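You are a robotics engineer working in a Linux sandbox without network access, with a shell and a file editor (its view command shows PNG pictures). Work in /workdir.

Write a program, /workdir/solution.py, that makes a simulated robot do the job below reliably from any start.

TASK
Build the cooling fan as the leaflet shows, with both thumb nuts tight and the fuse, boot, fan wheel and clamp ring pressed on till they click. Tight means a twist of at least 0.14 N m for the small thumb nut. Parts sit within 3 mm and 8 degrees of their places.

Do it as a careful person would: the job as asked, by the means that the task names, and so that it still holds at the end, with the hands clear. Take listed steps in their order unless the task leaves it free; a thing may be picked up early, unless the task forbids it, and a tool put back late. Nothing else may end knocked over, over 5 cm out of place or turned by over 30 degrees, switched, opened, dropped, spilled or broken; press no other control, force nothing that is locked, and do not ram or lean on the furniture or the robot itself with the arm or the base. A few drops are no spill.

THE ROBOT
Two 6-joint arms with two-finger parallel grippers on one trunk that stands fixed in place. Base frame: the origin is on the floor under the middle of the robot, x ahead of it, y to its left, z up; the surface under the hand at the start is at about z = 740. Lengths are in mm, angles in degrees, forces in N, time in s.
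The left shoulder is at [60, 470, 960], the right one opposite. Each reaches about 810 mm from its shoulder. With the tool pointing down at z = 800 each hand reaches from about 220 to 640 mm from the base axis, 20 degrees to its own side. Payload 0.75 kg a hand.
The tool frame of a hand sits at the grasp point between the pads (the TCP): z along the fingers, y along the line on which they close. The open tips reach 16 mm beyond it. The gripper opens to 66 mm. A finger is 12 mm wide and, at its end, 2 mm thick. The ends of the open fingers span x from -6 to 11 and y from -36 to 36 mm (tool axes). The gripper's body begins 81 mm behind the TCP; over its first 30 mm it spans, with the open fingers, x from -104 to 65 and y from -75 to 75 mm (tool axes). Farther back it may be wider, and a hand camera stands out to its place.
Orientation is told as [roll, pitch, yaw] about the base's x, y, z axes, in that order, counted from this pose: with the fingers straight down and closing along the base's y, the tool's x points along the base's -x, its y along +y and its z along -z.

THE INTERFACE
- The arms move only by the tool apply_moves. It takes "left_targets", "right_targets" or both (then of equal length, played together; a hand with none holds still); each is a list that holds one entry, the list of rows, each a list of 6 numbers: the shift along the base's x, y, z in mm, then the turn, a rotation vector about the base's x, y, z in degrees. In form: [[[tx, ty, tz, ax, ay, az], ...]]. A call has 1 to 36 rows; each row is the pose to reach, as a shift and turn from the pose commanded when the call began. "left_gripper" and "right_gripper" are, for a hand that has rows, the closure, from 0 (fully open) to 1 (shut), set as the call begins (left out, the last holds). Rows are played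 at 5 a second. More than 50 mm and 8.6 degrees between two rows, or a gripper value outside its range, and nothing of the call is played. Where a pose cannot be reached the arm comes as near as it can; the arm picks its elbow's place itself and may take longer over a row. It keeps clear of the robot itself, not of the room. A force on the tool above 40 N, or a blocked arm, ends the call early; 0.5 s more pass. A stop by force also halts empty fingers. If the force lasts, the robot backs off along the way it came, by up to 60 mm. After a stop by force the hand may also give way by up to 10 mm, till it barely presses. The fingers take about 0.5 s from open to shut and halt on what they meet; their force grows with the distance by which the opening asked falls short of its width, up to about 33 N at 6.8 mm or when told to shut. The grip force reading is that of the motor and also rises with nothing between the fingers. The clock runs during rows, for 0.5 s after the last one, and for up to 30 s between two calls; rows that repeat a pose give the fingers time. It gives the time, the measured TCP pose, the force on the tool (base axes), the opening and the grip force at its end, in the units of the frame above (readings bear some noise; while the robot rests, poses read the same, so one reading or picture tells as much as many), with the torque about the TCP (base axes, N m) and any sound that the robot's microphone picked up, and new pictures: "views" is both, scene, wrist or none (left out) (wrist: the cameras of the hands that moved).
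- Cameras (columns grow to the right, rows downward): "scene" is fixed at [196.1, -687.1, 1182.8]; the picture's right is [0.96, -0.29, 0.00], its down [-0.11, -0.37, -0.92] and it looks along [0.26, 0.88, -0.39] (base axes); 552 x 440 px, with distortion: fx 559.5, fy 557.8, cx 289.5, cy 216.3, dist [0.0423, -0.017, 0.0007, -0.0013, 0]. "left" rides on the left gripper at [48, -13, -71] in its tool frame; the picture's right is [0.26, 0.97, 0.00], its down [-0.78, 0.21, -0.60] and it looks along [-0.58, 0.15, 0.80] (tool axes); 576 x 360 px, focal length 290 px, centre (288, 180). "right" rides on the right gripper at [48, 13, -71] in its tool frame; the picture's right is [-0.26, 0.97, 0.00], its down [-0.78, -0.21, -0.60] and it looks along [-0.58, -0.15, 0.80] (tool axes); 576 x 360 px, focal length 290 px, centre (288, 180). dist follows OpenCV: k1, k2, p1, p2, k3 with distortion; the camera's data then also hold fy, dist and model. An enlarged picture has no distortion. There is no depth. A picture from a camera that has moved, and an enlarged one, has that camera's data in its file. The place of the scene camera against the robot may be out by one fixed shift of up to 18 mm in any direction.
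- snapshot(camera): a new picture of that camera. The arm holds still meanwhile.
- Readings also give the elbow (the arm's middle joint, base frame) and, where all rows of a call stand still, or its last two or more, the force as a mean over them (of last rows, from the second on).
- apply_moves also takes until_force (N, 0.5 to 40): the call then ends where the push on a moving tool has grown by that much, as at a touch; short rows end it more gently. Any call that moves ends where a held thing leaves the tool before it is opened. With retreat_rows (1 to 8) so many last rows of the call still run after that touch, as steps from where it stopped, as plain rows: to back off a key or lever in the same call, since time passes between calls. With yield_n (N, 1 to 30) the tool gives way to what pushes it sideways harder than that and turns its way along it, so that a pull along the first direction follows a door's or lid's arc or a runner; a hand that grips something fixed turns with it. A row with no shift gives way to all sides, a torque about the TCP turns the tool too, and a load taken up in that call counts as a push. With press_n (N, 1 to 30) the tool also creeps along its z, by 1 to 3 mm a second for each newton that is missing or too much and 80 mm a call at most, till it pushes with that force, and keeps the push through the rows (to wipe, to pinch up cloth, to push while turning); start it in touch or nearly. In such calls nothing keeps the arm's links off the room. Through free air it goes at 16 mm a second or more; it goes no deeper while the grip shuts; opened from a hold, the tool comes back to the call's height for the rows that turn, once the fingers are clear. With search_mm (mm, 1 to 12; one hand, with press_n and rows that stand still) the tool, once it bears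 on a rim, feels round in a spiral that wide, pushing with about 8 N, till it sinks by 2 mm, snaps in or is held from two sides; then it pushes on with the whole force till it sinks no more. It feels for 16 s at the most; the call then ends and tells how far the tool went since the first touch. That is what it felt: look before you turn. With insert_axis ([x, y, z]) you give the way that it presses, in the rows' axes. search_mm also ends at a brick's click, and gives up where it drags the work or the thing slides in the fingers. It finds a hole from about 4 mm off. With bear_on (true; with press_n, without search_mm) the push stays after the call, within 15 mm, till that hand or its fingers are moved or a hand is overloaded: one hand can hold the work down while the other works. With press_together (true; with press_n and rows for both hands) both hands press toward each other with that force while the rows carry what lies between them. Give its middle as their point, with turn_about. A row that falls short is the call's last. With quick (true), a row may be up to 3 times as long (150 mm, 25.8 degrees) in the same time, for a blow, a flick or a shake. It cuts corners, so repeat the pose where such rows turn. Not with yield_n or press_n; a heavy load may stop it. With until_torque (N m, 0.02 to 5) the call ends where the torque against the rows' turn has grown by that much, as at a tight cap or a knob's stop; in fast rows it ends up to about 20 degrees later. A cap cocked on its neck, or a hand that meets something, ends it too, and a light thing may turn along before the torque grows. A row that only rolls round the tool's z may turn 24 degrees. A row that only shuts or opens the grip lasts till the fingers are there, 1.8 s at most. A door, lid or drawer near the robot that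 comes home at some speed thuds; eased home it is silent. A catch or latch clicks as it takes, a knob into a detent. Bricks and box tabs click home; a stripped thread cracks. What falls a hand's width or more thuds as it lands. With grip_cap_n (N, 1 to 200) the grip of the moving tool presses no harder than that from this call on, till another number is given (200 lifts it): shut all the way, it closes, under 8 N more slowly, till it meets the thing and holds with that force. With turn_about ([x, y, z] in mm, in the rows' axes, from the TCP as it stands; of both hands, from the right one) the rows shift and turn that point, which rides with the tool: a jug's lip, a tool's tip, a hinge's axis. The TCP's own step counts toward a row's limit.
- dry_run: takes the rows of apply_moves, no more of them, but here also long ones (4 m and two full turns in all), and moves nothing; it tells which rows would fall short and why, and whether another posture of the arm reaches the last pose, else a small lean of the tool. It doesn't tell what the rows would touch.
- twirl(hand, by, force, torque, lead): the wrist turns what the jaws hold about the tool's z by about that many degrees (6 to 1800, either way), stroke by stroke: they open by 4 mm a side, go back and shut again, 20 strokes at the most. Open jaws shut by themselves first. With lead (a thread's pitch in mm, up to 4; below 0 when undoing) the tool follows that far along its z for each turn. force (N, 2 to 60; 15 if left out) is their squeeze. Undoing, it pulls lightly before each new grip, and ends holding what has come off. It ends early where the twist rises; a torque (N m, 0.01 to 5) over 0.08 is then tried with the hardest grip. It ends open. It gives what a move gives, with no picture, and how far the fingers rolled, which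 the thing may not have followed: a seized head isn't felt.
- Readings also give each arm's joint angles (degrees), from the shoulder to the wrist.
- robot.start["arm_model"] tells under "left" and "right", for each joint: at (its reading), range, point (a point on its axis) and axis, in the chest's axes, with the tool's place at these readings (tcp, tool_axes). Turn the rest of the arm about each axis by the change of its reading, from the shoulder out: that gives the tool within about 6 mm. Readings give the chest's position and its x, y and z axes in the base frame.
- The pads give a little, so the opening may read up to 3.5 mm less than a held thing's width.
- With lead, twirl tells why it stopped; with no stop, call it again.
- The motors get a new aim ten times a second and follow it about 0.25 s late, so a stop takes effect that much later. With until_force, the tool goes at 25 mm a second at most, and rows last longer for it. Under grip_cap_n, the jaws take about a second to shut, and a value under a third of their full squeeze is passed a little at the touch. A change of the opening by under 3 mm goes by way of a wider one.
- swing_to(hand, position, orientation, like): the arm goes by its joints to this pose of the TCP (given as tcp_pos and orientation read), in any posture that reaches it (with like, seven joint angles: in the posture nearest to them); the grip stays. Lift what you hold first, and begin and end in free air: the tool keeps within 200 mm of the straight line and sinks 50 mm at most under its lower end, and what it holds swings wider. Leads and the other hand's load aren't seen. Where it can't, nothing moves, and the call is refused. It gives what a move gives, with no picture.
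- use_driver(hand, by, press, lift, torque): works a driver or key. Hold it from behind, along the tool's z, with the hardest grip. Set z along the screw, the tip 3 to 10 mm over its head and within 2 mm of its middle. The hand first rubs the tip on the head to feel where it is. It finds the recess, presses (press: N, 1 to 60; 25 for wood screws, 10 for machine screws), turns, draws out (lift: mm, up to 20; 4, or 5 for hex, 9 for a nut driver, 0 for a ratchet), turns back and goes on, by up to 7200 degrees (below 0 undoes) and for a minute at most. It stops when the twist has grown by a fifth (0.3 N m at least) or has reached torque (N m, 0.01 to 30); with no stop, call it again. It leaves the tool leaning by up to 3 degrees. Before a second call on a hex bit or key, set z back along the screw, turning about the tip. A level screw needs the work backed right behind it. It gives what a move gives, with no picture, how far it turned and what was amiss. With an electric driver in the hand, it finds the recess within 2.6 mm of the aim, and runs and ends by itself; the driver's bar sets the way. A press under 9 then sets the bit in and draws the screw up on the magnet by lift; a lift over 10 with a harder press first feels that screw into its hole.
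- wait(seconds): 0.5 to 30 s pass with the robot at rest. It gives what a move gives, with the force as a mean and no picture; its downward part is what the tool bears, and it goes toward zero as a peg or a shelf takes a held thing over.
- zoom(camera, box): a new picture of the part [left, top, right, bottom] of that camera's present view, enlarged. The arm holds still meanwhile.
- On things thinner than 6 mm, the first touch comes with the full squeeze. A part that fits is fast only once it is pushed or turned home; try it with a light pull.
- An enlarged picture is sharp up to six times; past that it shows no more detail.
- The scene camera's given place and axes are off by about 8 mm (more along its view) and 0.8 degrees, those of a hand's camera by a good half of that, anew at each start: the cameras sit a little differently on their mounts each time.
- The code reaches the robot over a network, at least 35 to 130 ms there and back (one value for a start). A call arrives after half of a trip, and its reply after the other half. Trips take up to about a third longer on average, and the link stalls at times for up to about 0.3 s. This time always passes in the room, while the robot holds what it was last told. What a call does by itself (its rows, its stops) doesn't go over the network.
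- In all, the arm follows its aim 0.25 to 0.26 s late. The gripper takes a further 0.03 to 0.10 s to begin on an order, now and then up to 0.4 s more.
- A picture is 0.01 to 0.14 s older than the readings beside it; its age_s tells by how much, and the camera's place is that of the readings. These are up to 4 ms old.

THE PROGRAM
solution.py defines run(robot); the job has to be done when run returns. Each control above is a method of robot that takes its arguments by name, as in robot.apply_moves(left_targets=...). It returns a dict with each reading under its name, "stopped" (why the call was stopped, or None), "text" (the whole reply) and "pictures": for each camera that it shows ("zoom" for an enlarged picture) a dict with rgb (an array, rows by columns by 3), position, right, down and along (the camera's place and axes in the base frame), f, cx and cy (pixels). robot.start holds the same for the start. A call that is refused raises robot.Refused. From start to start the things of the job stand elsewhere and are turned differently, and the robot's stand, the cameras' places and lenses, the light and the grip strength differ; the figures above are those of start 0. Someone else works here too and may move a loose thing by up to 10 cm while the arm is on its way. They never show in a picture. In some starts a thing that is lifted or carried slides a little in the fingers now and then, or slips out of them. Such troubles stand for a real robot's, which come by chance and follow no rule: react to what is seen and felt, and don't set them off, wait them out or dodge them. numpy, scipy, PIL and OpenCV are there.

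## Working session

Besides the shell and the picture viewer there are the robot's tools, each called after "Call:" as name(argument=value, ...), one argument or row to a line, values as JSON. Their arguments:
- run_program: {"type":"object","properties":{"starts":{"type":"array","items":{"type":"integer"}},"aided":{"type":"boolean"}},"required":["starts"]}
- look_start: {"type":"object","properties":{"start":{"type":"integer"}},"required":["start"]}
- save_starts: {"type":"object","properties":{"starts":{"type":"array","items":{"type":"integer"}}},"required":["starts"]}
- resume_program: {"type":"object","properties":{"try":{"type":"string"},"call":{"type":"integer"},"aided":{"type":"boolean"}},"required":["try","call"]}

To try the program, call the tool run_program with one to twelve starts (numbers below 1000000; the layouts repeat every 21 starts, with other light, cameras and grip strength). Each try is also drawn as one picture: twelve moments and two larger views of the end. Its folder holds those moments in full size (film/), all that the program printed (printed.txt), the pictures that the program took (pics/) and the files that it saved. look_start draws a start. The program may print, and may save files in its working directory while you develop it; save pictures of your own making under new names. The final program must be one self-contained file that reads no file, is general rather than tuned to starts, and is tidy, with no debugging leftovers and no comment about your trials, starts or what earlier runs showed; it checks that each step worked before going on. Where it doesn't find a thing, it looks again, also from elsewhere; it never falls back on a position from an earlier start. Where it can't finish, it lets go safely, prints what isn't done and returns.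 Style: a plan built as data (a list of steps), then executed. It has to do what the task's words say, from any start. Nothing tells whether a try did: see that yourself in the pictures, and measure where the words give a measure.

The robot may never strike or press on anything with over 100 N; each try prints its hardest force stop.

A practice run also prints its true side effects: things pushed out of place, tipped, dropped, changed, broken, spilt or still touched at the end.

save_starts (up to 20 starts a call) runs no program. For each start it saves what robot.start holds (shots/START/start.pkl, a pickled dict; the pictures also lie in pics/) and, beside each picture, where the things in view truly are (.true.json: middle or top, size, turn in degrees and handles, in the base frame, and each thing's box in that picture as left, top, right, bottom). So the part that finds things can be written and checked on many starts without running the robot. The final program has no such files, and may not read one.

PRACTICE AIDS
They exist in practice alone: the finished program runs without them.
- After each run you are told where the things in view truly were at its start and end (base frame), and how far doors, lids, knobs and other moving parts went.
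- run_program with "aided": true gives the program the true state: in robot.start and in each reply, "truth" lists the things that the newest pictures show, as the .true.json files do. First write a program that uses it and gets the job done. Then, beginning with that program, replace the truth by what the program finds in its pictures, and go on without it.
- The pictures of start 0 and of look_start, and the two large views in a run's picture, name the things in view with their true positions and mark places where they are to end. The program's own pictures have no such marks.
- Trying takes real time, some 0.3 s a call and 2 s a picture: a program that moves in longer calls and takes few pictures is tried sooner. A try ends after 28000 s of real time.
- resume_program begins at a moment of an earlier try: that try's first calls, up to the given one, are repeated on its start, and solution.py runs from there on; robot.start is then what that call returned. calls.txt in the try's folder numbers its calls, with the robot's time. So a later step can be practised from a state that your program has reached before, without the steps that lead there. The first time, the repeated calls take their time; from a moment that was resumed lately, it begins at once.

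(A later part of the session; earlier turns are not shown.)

```bash
cd /workdir; ls; wc -l src/*.py dev/*.py; ps aux | grep python | head; tail -n 30 /tmp/d1 /tmp/d2
```

```text
__pycache__
build.sh
ckpt
dev
mont.py
ov.py
pics
runs
shots
show_true.py
solution.py
src
start0
    98 src/10_geom.py
   177 src/20_shape.py
   189 src/30_parts.py
    87 src/35_hand.py
   231 src/40_vision.py
   297 src/50_arm.py
   247 src/60_world.py
   213 src/65_plan.py
   311 src/70_find.py
   220 src/75_take.py
   188 src/80_skills.py
    73 src/85_nuts.py
    93 src/90_run.py
    20 dev/at597.py
    38 dev/base.py
    35 dev/cal1.py
    21 dev/cal2.py
    25 dev/det0.py
    25 dev/det1.py
    12 dev/det2.py
     8 dev/ed.py
    37 dev/fake.py
    26 dev/geo1.py
    22 dev/geo2.py
    31 dev/geo3.py
    19 dev/geo4.py
    24 dev/geo5.py
    24 dev/geo6.py
    37 dev/geo7.py
    21 dev/geo8.py
   107 dev/harness.py
    30 dev/kin.py
    79 dev/lib.py
    16 dev/plans.py
    11 dev/showpart.py
     2 dev/steps.py
    12 dev/truth.py
    13 dev/views.py
    16 dev/x1.py
    19 dev/x2.py
    13 dev/x3.py
    24 dev/x4.py
    38 dev/x5.py
    20 dev/x6.py
    11 dev/x7.py
  3260 total
agent     7270  0.0  0.0   4320  2680 ?        S    21:28   0:00 grep python
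==> /tmp/d1 <==
43 40s lo 0.58 boot hi 0.58 clamp ring['grommet'] | 
47 31s lo 0.62 stator hi 0.49 grommet['clamp ring'] | 
4 52s lo 0 clamp ring hi 0.52 grommet['clamp ring'] | tilt collar 23/0; MISS clamp ring [-237. -305.   -8.] 0.00

==> /tmp/d2 <==
56 28s lo 0.65 collar hi 0.4 grommet['clamp ring'] | 
59 35s lo 0.61 collar hi 0.48 grommet['clamp ring'] | tilt clamp ring 40/0
```

```bash
cd /workdir; cat build.sh
```

```text
#!/bin/sh
# build.sh [extra dev files...] -> solution.py
cd /workdir && cat src/*.py "$@" > solution.py && python -m py_compile solution.py && wc -l solution.py
```

```bash
cd /workdir; cat src/50_arm.py src/60_world.py
```

```text
# ---------------------------------------------------------------------------
# An arm: its sag and friction, the error of its readings, its camera
# ---------------------------------------------------------------------------

JOINT_LOW = np.array([-110, -45, 27, -165, 8, -172])
JOINT_HIGH = np.array([110, 70, 160, 165, 120, 172])
USUAL_FRICTION = np.array([0.16, 0.8, 0.42, 0.2, 0.25, 0.25])
USUAL_SAG = np.array([0, 1.1, 0.5, 0, 0, 0])
STIFFNESS = np.array([1.15, 3.1, 4.0, 1.2, 1.6, 0.13])
SIDEWAYS = np.array([1, 1, 0.3, 0.25, 0.25, 0.25])

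# The error of the readings: joint offsets, shoulder shift, flex, tool offset, and a rest that holds only nearby.
OFFSETS, STAND, FLEX, TOOL, NEARBY = slice(0, 6), slice(6, 9), 9, slice(10, 16), slice(16, 22)
ERROR_SPREAD = np.r_[1, 0.8, 1.5, 2.5, 2.5, 2.5, 16, 16, 6, 0.8, [0.5] * 3, [0.3] * 3, [0.7] * 3, [0.2] * 3]


class Trouble(Exception):
    """Something didn't go as planned; weight tells how much of the patience for a step that uses up."""

    def __init__(self, message, weight=1.0):
        super().__init__(message)
        self.weight = weight


class Stopped(Trouble):
    """The robot cut a move short."""


def joint_margin(joints):
    """How many degrees the joints are inside their working range."""
    return np.minimum(joints - JOINT_LOW, JOINT_HIGH - joints).min(-1)


def leaning(azimuth, lean):
    """The tool's axes with the fingers leaning from straight down toward an azimuth, closing across it."""
    return turn(0, 0, azimuth) @ turn(0, -lean, 0) @ TOOL_DOWN


def outreach(joints):
    """How far the wrist is out, from -1 at the shoulder to 0 at the usual working distance."""
    upper, lower = np.radians(joints[..., 1] + ELBOW_OFFSET), np.radians(joints[..., 1] + joints[..., 2])
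    return (UPPER_ARM * np.sin(upper) + FOREARM * np.sin(lower)) / 520 - 1


def carried(offset):
    """Turns the nudge of a pose into that of a pose which rides with it, so far off."""
    matrix = np.eye(6)
    matrix[:3, 3:] = np.radians(np.cross(np.eye(3), offset)).T
    return matrix


def line_to(start, goal, stride, ease=True):
    """Poses along the straight way, about stride mm apart and closer toward the end."""
    step = difference(goal, start)
    count = int(np.ceil(max(norm(step[:3]), 5 * norm(step[3:]), 0.1) / stride * (1.5 if ease else 1)))
    return [nudged(start, step * (1 - (1 - k / count) ** (1.5 if ease else 1))) for k in range(1, count + 1)]


class Arm:
    def __init__(self, robot, name):
        side = 1 if name == "left" else -1
        self.robot, self.name, self.side = robot, name, side
        self.stand = shift(60, 470 * side, 960)
        self.shoulder = self.stand
        self.mount = placed(turn(0, 0, -90 - 14.8 * side) @ turn(36.63, 0, 0) @ turn(0, 0, 180), (48, -13 * side, -71))
        self.error, self.doubt = np.zeros(22), np.diag(ERROR_SPREAD ** 2.0)
        self.friction, self.slack = USUAL_FRICTION, np.zeros(6)
        self.way, self.clicks = 0.0, 0
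        self.other = self.part = self.held = self.pinch = None
        self.lens = Picture(robot.start["pictures"][name], self.mount)
        self.read(robot.start)
        self.ordered = self.joints - USUAL_SAG
        self.order_is_known = False

    def read(self, reply):
        pose = shift(reply[f"{self.name}_tcp_pos"])
        pose[:3, :3] = Rotation.from_euler("xyz", reply[f"{self.name}_orientation"], degrees=True).as_matrix()
        self.joints = inverse(inv(self.stand) @ pose @ TOOL_DOWN)
        self.width = float(reply[f"{self.name}_gripper_width"])
        self.force = np.array(reply[f"{self.name}_wrist_force"], float)
        self.torque = np.array(reply[f"{self.name}_torque"], float)
        self.reply = reply

    def call(self, control, **arguments):
        try:
            reply = getattr(self.robot, control)(**arguments)
        except self.robot.Refused as refusal:
            raise Trouble(f"the robot refused a move: {refusal}") from refusal
        self.clicks += any(sound in reply["text"] for sound in ("snap", "click"))
        self.read(reply)
        self.other.read(reply)

    # Where the hand truly is

    def pose_at(self, joints, error=None):
        error = self.error if error is None else error
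        true = joints + error[OFFSETS] + np.eye(6)[1] * error[FLEX] * outreach(joints)
        return nudged(shift(error[STAND]) @ self.shoulder @ forward(true) @ nudged(np.eye(4), error[TOOL]), error[NEARBY])

    def joints_for(self, poses):
        poses, nearby = np.array(poses), self.error[NEARBY]
        poses[..., :3, 3] -= nearby[:3]
        poses[..., :3, :3] = turn(-nearby[3:])[:3, :3] @ poses[..., :3, :3]
        true = inverse(inv(shift(self.error[STAND]) @ self.shoulder) @ poses @ inv(nudged(np.eye(4), self.error[TOOL])))
        joints = true - self.error[OFFSETS]
        joints[..., 1] -= self.error[FLEX] * outreach(joints)
        return joints

    @property
    def pose(self):
        return self.pose_at(self.joints)

    def shape(self, width=None):
        return hand_shape(round(self.width if width is None else width, 1), self.side)

    def balls(self, joints=None):
        """Balls (x, y, z, radius) that enclose the hand, the forearm and the load."""
        joints = self.joints if joints is None else joints
        pose = self.pose_at(joints)
        upper = self.shoulder @ turn(0, 0, joints[0]) @ turn(0, joints[1] + ELBOW_OFFSET, 0)
        forearm = np.linspace(apply(pose, -HAND_LENGTH * UP), apply(upper, UPPER_ARM * UP), 6)[1:]
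        balls = [np.c_[apply(pose, HAND_BALLS[:, :3]), HAND_BALLS[:, 3]], np.c_[forearm, [52] * 5]]
        if self.part:
            balls.append([*apply(pose @ self.held, self.part.shape.middle), self.part.shape.radius])
        return np.vstack(balls)

    def error_rates(self):
        here = self.pose
        return np.array([difference(self.pose_at(self.joints, self.error + step), here)
                         for step in 0.01 * np.eye(len(self.error))]).T / 0.01

    def pose_doubt(self):
        rates = self.error_rates()
        return rates @ self.doubt @ rates.T

    def learn(self, seen, noise):
        """Take in that the hand was seen at a pose, with that covariance."""
        before = self.error
        for _ in range(2):
            rates = self.error_rates()
            gain = self.doubt @ rates.T @ np.linalg.inv(rates @ self.doubt @ rates.T + noise)
            self.error = before + gain @ (difference(seen, self.pose) + rates @ (self.error - before))
        self.doubt = self.doubt - gain @ rates @ self.doubt
        self.doubt = (self.doubt + self.doubt.T) / 2

    def forget(self, travel):
        self.way += travel
        keep = np.ones(len(self.error))
        keep[NEARBY] = np.exp(-travel / 150)
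        self.error = self.error * keep
        self.doubt = self.doubt * np.outer(keep, keep) + np.diag((1 - keep ** 2 + 3e-7 * travel) * ERROR_SPREAD ** 2)

    # Seeing

    def screens(self, camera):
        return [(fingers(round(self.width, 1)), camera @ inv(self.mount)), (self.other.shape(), self.other.pose)]

    def picture(self, raw):
        return Picture(raw, self.pose @ self.mount, self.screens(self.pose @ self.mount))

    def snapshot(self):
        self.way = 0.0
        return self.picture(self.robot.snapshot(camera=self.name)["pictures"][self.name])

    def view_from(self, pose, width):
        """What the camera would take in from a pose of the hand."""
        view = copy.copy(self.lens)
        view.camera, view.screens = pose @ self.mount, [(fingers(round(width, 1)), pose)]
        return view

    def zoom(self, points, margin):
        """An enlarged picture of some points, with a margin in mm."""
        view = self.view_from(self.pose, self.width)
        pixels = np.clip(view.project(points), 0, view.size)
        wanted = np.ptp(pixels, axis=0) + 2 * margin * view.scale(np.mean(points, 0))
        size = view.size * np.clip(np.ceil(72 * max(wanted / view.size)), 12, 60) / 72
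        corner = np.clip((pixels.min(0) + pixels.max(0) - size) / 2, 0, view.size - size).round()
        box = np.r_[corner, corner + size].round().astype(int).tolist()
        return self.picture(self.robot.zoom(camera=self.name, box=box)["pictures"]["zoom"])

    def mosaic(self, wide):
        """A wide picture in three times the detail, put together from enlarged ones that are brought to its exposure."""
        step, tiles = wide.size // 3, []
        for top, left in itertools.product(range(0, wide.size[1], step[1]), range(0, wide.size[0], step[0])):
            right, bottom = (step + (left, top)).tolist()
            tile = self.robot.zoom(camera=self.name, box=[left, top, right, bottom])["pictures"]["zoom"]["rgb"]
            small, coarse = cv2.resize(tile, step, interpolation=cv2.INTER_AREA), wide.rgb[top:bottom, left:right]
            unclipped = small.max(2) < 245
            gain = (coarse[unclipped].sum(0) + 1.0) / (small[unclipped].sum(0) + 1.0)
            tiles.append(np.where(tile < 245, np.minimum(tile * gain, 255), cv2.resize(coarse, wide.size)))
        cx, cy = 3 * (wide.centre + 0.5)
        rgb = np.vstack([np.hstack(tiles[first:first + 3]) for first in (0, 3, 6)])
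        return Picture({"rgb": rgb, "f": 3 * wide.focal, "cx": cx, "cy": cy}, wide.camera, wide.screens)

    def find_mount(self, raws):
        """See from the open fingers in some pictures how the camera sits on the hand."""
        shape, steps = fingers(round(self.width, 1)), []
        for picture in (Picture(raw, self.mount) for raw in raws):
            starts = slide(shape, [shift(self.mount[:3, 2] * depth) for depth in range(-18, 19, 3)], picture, 10, 0.8)
            fit = best_fit(refine(shape, pose, [picture], sureness(4, 0.3), 1.5, anchor=np.eye(4)) for _, pose in starts[:2])
            steps.append((*difference(fit.pose, np.eye(4)), fit.score ** 12))
        steps = np.array(steps)
        self.mount = inv(nudged(np.eye(4), np.average(steps[:, :6], 0, steps[:, 6] + 1e-30))) @ self.mount

    # Moving

    def send(self, orders, width=None, **options):
        """Order a row of joint angles, and an opening."""
        if width is not None:
            options[f"{self.name}_gripper"] = float(np.clip(1 - width / FULL_WIDTH, 0, 1))
        rows, last = [], self.ordered
        for order in np.clip(orders, JOINT_LOW - 5, JOINT_HIGH + 3):
            step = difference(forward(order), forward(last))
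            count = int(max(norm(step[:3]) / 46, norm(step[3:]) / 8.2) / (3 if options.get("quick") else 1)) + 1
            rows += list(np.linspace(last, order, count + 1)[1:])
            last = order
        for first in range(0, len(rows), 36):
            origin, before, batch = forward(self.ordered), forward(self.joints), rows[first:first + 36]
            options[f"{self.name}_targets"] = [[difference(forward(row), origin).tolist() for row in batch]]
            self.call("apply_moves", **options)
            self.ordered = batch[-1]
            self.forget(norm(difference(forward(self.joints), before) * (1, 1, 1, 3, 3, 3)) + 1)
            if self.reply["stopped"] or "out of reach" in self.reply["text"]:
                self.ordered, self.slack, self.order_is_known = self.joints, np.zeros(6), False
                raise Stopped(f"the {self.name} arm was stopped: {self.reply['stopped'] or 'out of reach'}")

    def strain(self, point, force, torque=(0, 0, 0)):
        """By how much the orders must lead for a frame on the tool to push and twist like this."""
        rates = np.kron(np.eye(2), self.shoulder[:3, :3]) @ joint_rates(self.joints, point)
        return np.r_[np.degrees(force) / 1000, torque] @ rates / STIFFNESS

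    def follow(self, path, width=None, touching=False, strain=0.0, **options):
        """Lead the joints along a path, with each order ahead of its joint by the friction."""
        start, last, slack, orders = self.joints, self.joints, self.slack, []
        lag = self.ordered - self.joints - self.slack
        for joints in np.array(path) + strain:
            slack, way = np.clip(slack, -1.35 * self.friction, 1.35 * self.friction), np.sign(joints - last)
            slack += way * np.maximum(self.friction - way * slack, 0) * np.clip(abs(joints - last) / 0.08, 0, 0.9)
            orders.append(joints + lag + slack - USUAL_SAG * (outreach(joints) - outreach(start)))
            last = joints
        self.send(orders, width, **options)
        self.slack = slack + last - self.joints
        if not touching:
            self.slack = np.clip(np.where(abs(self.joints - start) > 0.3, slack, self.slack), -self.friction, self.friction)

    def trace(self, poses, width=None, touching=False, **options):
        self.follow(self.joints_for(poses), width, touching, **options)

    def glide(self, goal, stride=12.0, width=None, touching=False):
        self.trace(line_to(self.pose, goal, stride), width, touching)

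    def edge_toward(self, goal, point, weights, touching=False, push=0.0):
        """One fine step of a frame that rides with the tool. Joints move only where that is worth their friction."""
        miss = difference(goal, self.pose @ point) * weights
        rates = np.kron(np.eye(2), self.shoulder[:3, :3]) @ joint_rates(self.joints, point) * np.c_[weights]
        slack, steps = np.clip(self.slack, -self.friction, self.friction), []
        for moving in itertools.product((0, 1), repeat=6):
            used = rates * moving
            step = np.linalg.solve(used.T @ used + 0.02 * np.eye(6), used.T @ miss)
            scatter = (0.02 + 0.1 * abs(np.sign(step) * self.friction - slack)) * np.linalg.norm(used, axis=0)
            steps.append((norm(miss - used @ step) ** 2 + norm(scatter) ** 2, step))
        self.follow([self.joints + min(steps[1:], key=lambda entry: entry[0])[1]], None, touching, self.strain(point, -push * UP))

    def settle(self, goal, point, within, tries=4, weights=SIDEWAYS):
        """Bring a frame that rides with the tool to the goal. Gives the weighted miss."""
        for attempt in range(tries + 1):
            miss = norm(difference(goal, self.pose @ point) * weights)
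            if miss < within or attempt == tries:
                return miss
            self.edge_toward(goal, point, weights)

    def grip(self, width, rows=1, **options):
        """Set the opening and leave the orders as they are."""
        start = self.joints
        self.send([self.ordered] * rows, width, **options)
        self.slack = self.slack + start - self.joints

    def swing_to(self, joints):
        """Go through free air to joint angles, by a move that also fixes what is ordered."""
        pose = self.stand @ forward(joints)
        orientation = Rotation.from_matrix((pose @ TOOL_DOWN)[:3, :3]).as_euler("xyz", degrees=True)
        self.call("swing_to", hand=self.name, position=pose[:3, 3].tolist(), orientation=orientation.tolist(),
                  like=self.reply[f"{self.name}_joint angles"])
        self.ordered, self.order_is_known = joints, True
        self.slack = np.clip(joints + USUAL_SAG * (1 + outreach(joints)) - self.joints, -self.friction, self.friction)
        self.forget(100)

    def feel_friction(self):
        """Rock all joints to and fro and see how far they trail."""
        middle, lags = self.ordered, []
        for way in (1, -1, 1, -1, 1):
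            self.send(np.linspace(self.ordered, middle + way * (USUAL_FRICTION + 0.9), 4)[1:])
            lags.append(way * (self.ordered - self.joints))
        self.friction = np.clip(0.7 * np.mean(lags[1:], 0) + 0.3 * USUAL_FRICTION, 0.5 * USUAL_FRICTION, 2 * USUAL_FRICTION)
        self.slack = self.friction.copy()



# ---------------------------------------------------------------------------
# What the robot knows of the bench
# ---------------------------------------------------------------------------

@dataclass(eq=False)
class Part:
    kind: Kind
    pose: np.ndarray
    information: np.ndarray = field(default_factory=lambda: sureness(4, 6))
    fitted: bool = False
    slot_seen: bool = False
    needs_new_hold: bool = False
    failed_grips: list = field(default_factory=list)
    tamps: int = 0
    turned: float = 0.0

    @property
    def shape(self):
        return self.kind.shape

    @property
    def middle(self):
        return apply(self.pose, self.shape.middle)

    @property
    def cloud(self):
        return apply(self.pose, self.shape.cloud)


def ball_gap(first, second):
    apart = np.linalg.norm(first[:, None, :3] - second[None, :, :3], axis=2)
    return (apart - first[:, None, 3] - second[None, :, 3]).min()


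class World:
    def __init__(self, robot):
        self.robot = robot
        self.arms = left, right = Arm(robot, "left"), Arm(robot, "right")
        left.other, right.other = right, left
        self.parts, self.last_seen = [], {}
        self.base = np.eye(4)
        self.place_kit(shift(550, 0, 752))
        self.place_base(self.base)

    def place_kit(self, pose):
        """Take the kit's frame to be at this pose of the robot's base frame."""
        self.robot_base = inv(pose)
        for arm in self.arms:
            arm.shoulder = self.robot_base @ arm.stand

    def place_base(self, pose):
        """Note where the fan's base, which is loose, stands on the board."""
        for part in self.parts:
            if part.fitted:
                part.pose = pose @ inv(self.base) @ part.pose
        self.base, self.bench = pose, Shape(*BOARD.pieces, *[piece.slid(pose) for piece in BASE.pieces])

    def track_base(self, picture):
        """See in a wide picture whether the base has slid on the board."""
        level, solids = sureness((5, 5, 0.01), (0.002, 0.002, 3)), self.solids()
        slid = [pose for _, pose in slide(BASE, [self.base], picture, 20, 2, solids)]
        starts = [self.base, *[placed(self.base, picture.on_level(picture.project(pose[:3, 3]), 0)) for pose in slid]]
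        base = best_fit(refine(BASE, pose, [picture], level, 3, solids) for pose in starts)
        board = refine(BOARD, np.eye(4), [picture], level, 3, [*solids, (BASE, base.pose)])
        pose = upright(inv(board.pose) @ base.pose, 0)
        doubt = np.sqrt(np.diag(np.linalg.inv(base.information) + np.linalg.inv(board.information)))
        if min(base.score, board.score) > 0.4 and (abs(difference(pose, self.base)) > 0.7 + 5 * doubt).any():
            self.place_base(pose)
            return True
        return False

    def pause(self, seconds=0.5):
        self.arms[0].call("wait", seconds=seconds)
        for arm in self.arms:
            if arm.part:
                arm.part.pose = arm.pose @ arm.held

    def resting(self, but=None):
        return [part for part in self.parts if part is not but and all(part is not arm.part for arm in self.arms)]

    def obstacles(self, but=None):
        return np.vstack([self.bench.cloud[self.bench.cloud[:, 2] > -1], *[part.cloud for part in self.resting(but)]])

    def solids(self, but=None):
        return [(part.shape, part.pose) for part in self.parts if part is not but]

    def screens(self, but=None):
        return [(self.bench, np.eye(4)), *self.solids(but)]

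    def holder(self, part):
        return next((arm for arm in self.arms if arm.part is part), None)

    def lose(self, part):
        self.parts.remove(part)
        self.last_seen[part.kind] = part.middle

    def floor(self, points):
        """The height of what is under some points: the table, the board, the base or what is built on it."""
        built = [part.shape.summit(apply(inv(part.pose), points)) + part.pose[2, 3] for part in self.parts if part.fitted]
        return np.max([ground(points), self.bench.summit(points), *built], 0)

    def grounded(self, part):
        """What the bench tells of a loose part's pose: as it would be propped up, and as it would lie flat if it can."""
        cloud, floor = part.cloud, self.floor(part.cloud)
        height = min(cloud[:, 2].min() - TABLE, self.bench.distance(cloud).min())
        fits = [Fit(shift(0, 0, -height) @ part.pose, information=sureness((99, 99, 1.5 if height < 7 else 99), 99))]
        if np.ptp(floor) < 1 and abs(cloud[:, 2].min() - floor[0]) < 7:
            fits.append(Fit(part.kind.laid_flat(part.pose, floor[0]), information=sureness((99, 99, 0.8), (0.1, 0.1, 99))))
        return fits

    def look(self, *requests):
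        """Take pictures, each asked for as (arm, points, margin), and see from the kit in them where the hands are.

        Without points the picture is a wide one. An arm that has come some way takes a wide one in any case.
        """
        self.pause()
        taken = []
        for arm, points, margin in requests:
            wide = [arm.snapshot()] if points is None or arm.way > 40 else []
            taken.append((arm, wide + ([] if points is None else [arm.zoom(points, margin)])))
        for arm, pictures in taken:
            self.take_bearings(arm, pictures)
            if arm.other.part and len(pictures) > 1 and self.track_base(pictures[0]):
                arm.forget(300)
                self.take_bearings(arm, pictures)
        for arm, pictures in taken:
            pictures[-1].screens = arm.screens(pictures[-1].camera)
            if arm.part:
                arm.part.pose = arm.pose @ arm.held
        return [pictures[-1] for _, pictures in taken]

    def take_bearings(self, arm, pictures):
        before, pose = arm.pose, np.eye(4)
        screens = self.solids()
        for picture in pictures:
            picture.camera, picture.screens = before @ arm.mount, arm.screens(before @ arm.mount)
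        to_kit, to_hand = carried(-before[:3, 3]), carried(before[:3, 3])
        doubt = to_kit @ (arm.pose_doubt() + np.linalg.inv(sureness(0.2, 0.05))) @ to_kit.T
        spread = float(np.sqrt(np.trace(doubt[:3, :3])))
        if trace(self.bench, pose, pictures[0], screens).spans.sum() < 350:
            return None
        if spread > 4:
            guesses = [turn(0, 0, yaw) for yaw in ((-4, -2, 0, 2, 4) if spread > 20 else (0,))]
            starts = [start for shape in (self.bench, BASE)
                      for _, start in slide(shape, guesses, pictures[0], 3 * spread, 2.5, screens)[:2]]
            pose = best_fit(refine(self.bench, start, pictures[:1], np.linalg.inv(4 * doubt), 5, screens, pose)
                            for start in [pose, *starts]).pose
        slop = np.clip(spread, 2, 4) if pictures[0].focal < 1.1 * arm.lens.focal else 0.8
        fit = refine(self.bench, pose, pictures, np.linalg.inv(doubt), slop, screens, np.eye(4))
        if fit.score < 0.35:
            return None
        arm.learn(inv(fit.pose) @ before, to_hand @ np.linalg.inv(fit.information) @ to_hand.T + np.linalg.inv(sureness(0.1, 0.06)))
        for picture in pictures:
            picture.camera = inv(fit.pose) @ picture.camera
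            picture.screens = arm.screens(picture.camera)
        return fit


def gap(shape, pose, cloud):
    """How far a solid is from the ground and from some points."""
    own = apply(pose, shape.cloud)
    local = apply(inv(pose), cloud)
    near = local[np.linalg.norm(local - shape.middle, axis=1) < shape.radius + 20]
    return (own[:, 2] - ground(own, 1.0)).min(), min(shape.distance(near).min(initial=20.0), LEAFLET.distance(own).min() + 8)


# ---------------------------------------------------------------------------
# Going through free air
# ---------------------------------------------------------------------------

PLATFORM_EDGE = np.array([180.0, 0.0, 820.0])


def home(arm):
    return np.array([-8 * arm.side, -25, 118, 0, 70, 0], float)


def joint_path(corners, stride):
    """Joint angles along the way through some corners, starting and ending slowly."""
    corners = np.array(corners)
    marks = np.r_[0, np.cumsum(np.linalg.norm(np.diff(corners, axis=0) * (9, 7, 6, 3.5, 5, 3.5), axis=1) + 1e-6)]
    share = np.linspace(0, 1, int(1.4 * marks[-1] / stride) + 4)[1:]
    eased = share - 0.7 * np.sin(2 * np.pi * share) / (2 * np.pi)
    return np.array([np.interp(eased * marks[-1], marks, angles) for angles in corners.T]).T


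def raised(arm, joints, height):
    pose = arm.pose_at(joints)
    return np.clip(arm.joints_for(shift(0, 0, max(height - pose[2, 3], 0)) @ pose), JOINT_LOW, JOINT_HIGH)


def trunk_gap(arm, joints):
    """How far the hand is from the robot's own platform."""
    beyond = np.maximum(apply(arm.stand @ forward(joints), HAND_BALLS[:, :3]) - PLATFORM_EDGE, 0)
    return (np.hypot(beyond[:, 0], beyond[:, 2]) - HAND_BALLS[:, 3]).min()


def room_at(arm, joints, width, cloud):
    pose = arm.pose_at(joints)
    load = gap(arm.part.shape, pose @ arm.held, cloud) if arm.part else ()
    return min(*gap(arm.shape(width), pose, cloud), *load, trunk_gap(arm, joints) + 12)


def clashes(arm, path):
    others = arm.other.balls()
    least = min(25, ball_gap(arm.balls(), others) - 2)
    return any(ball_gap(arm.balls(joints), others) < least for joints in path)


def route(world, arm, goal, width):
    """The corners of a way to some joint angles that is clear of the bench, and whether the other arm is in it."""
    cloud, start, ways = world.obstacles()[::3], arm.joints, []
    ends = [(arm.pose_at(joints)[:3, 3], room_at(arm, joints, width, cloud)) for joints in (start, goal)]
    for height, back in ((-99, 0), (90, 0), (135, 0), (175, 0), (135, 0.4), (220, 0), (200, 0.6), (260, 1.0)):
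        up, down = raised(arm, start, height), raised(arm, goal, height)
        between = [joints + back * (home(arm) - joints) * (0, 1, 1, 0, 0.5, 0) for joints in np.linspace(up, down, 6)[[1, 4]]]
        corners, short = [start, up, *between, down, goal], 0
        path = joint_path(corners, 26)
        for joints in path:
            wanted = min(18, *[room - 2 + 0.3 * norm(arm.pose_at(joints)[:2, 3] - end[:2]) for end, room in ends])
            short = max(short, wanted - room_at(arm, joints, width, cloud))
            if short > 10:
                break
        else:
            clash = clashes(arm, path)
            ways.append((short + 0.5 * clash, corners, clash))
            if ways[-1][0] == 0:
                break
    if not ways:
        raise Trouble(f"the {arm.name} arm has no free way")
    return min(ways, key=lambda way: way[0])[1:]


def travel(world, arm, goal, width=None, insist=True):
    """Go to some joint angles. If the other arm is in the way it is sent home, or else nothing moves."""
    if joint_margin(goal) < -3:
        raise Trouble(f"the {arm.name} arm can't reach that far")
    corners, clash = route(world, arm, goal, max(arm.width, width or 0))
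    if clash:
        if not insist:
            return False
        if not travel(world, arm.other, home(arm.other), insist=False):
            raise Trouble("the arms are in each other's way")
    arm.follow(joint_path(corners, 45 if arm.part else 105), width, quick=not arm.part)
    return True
```

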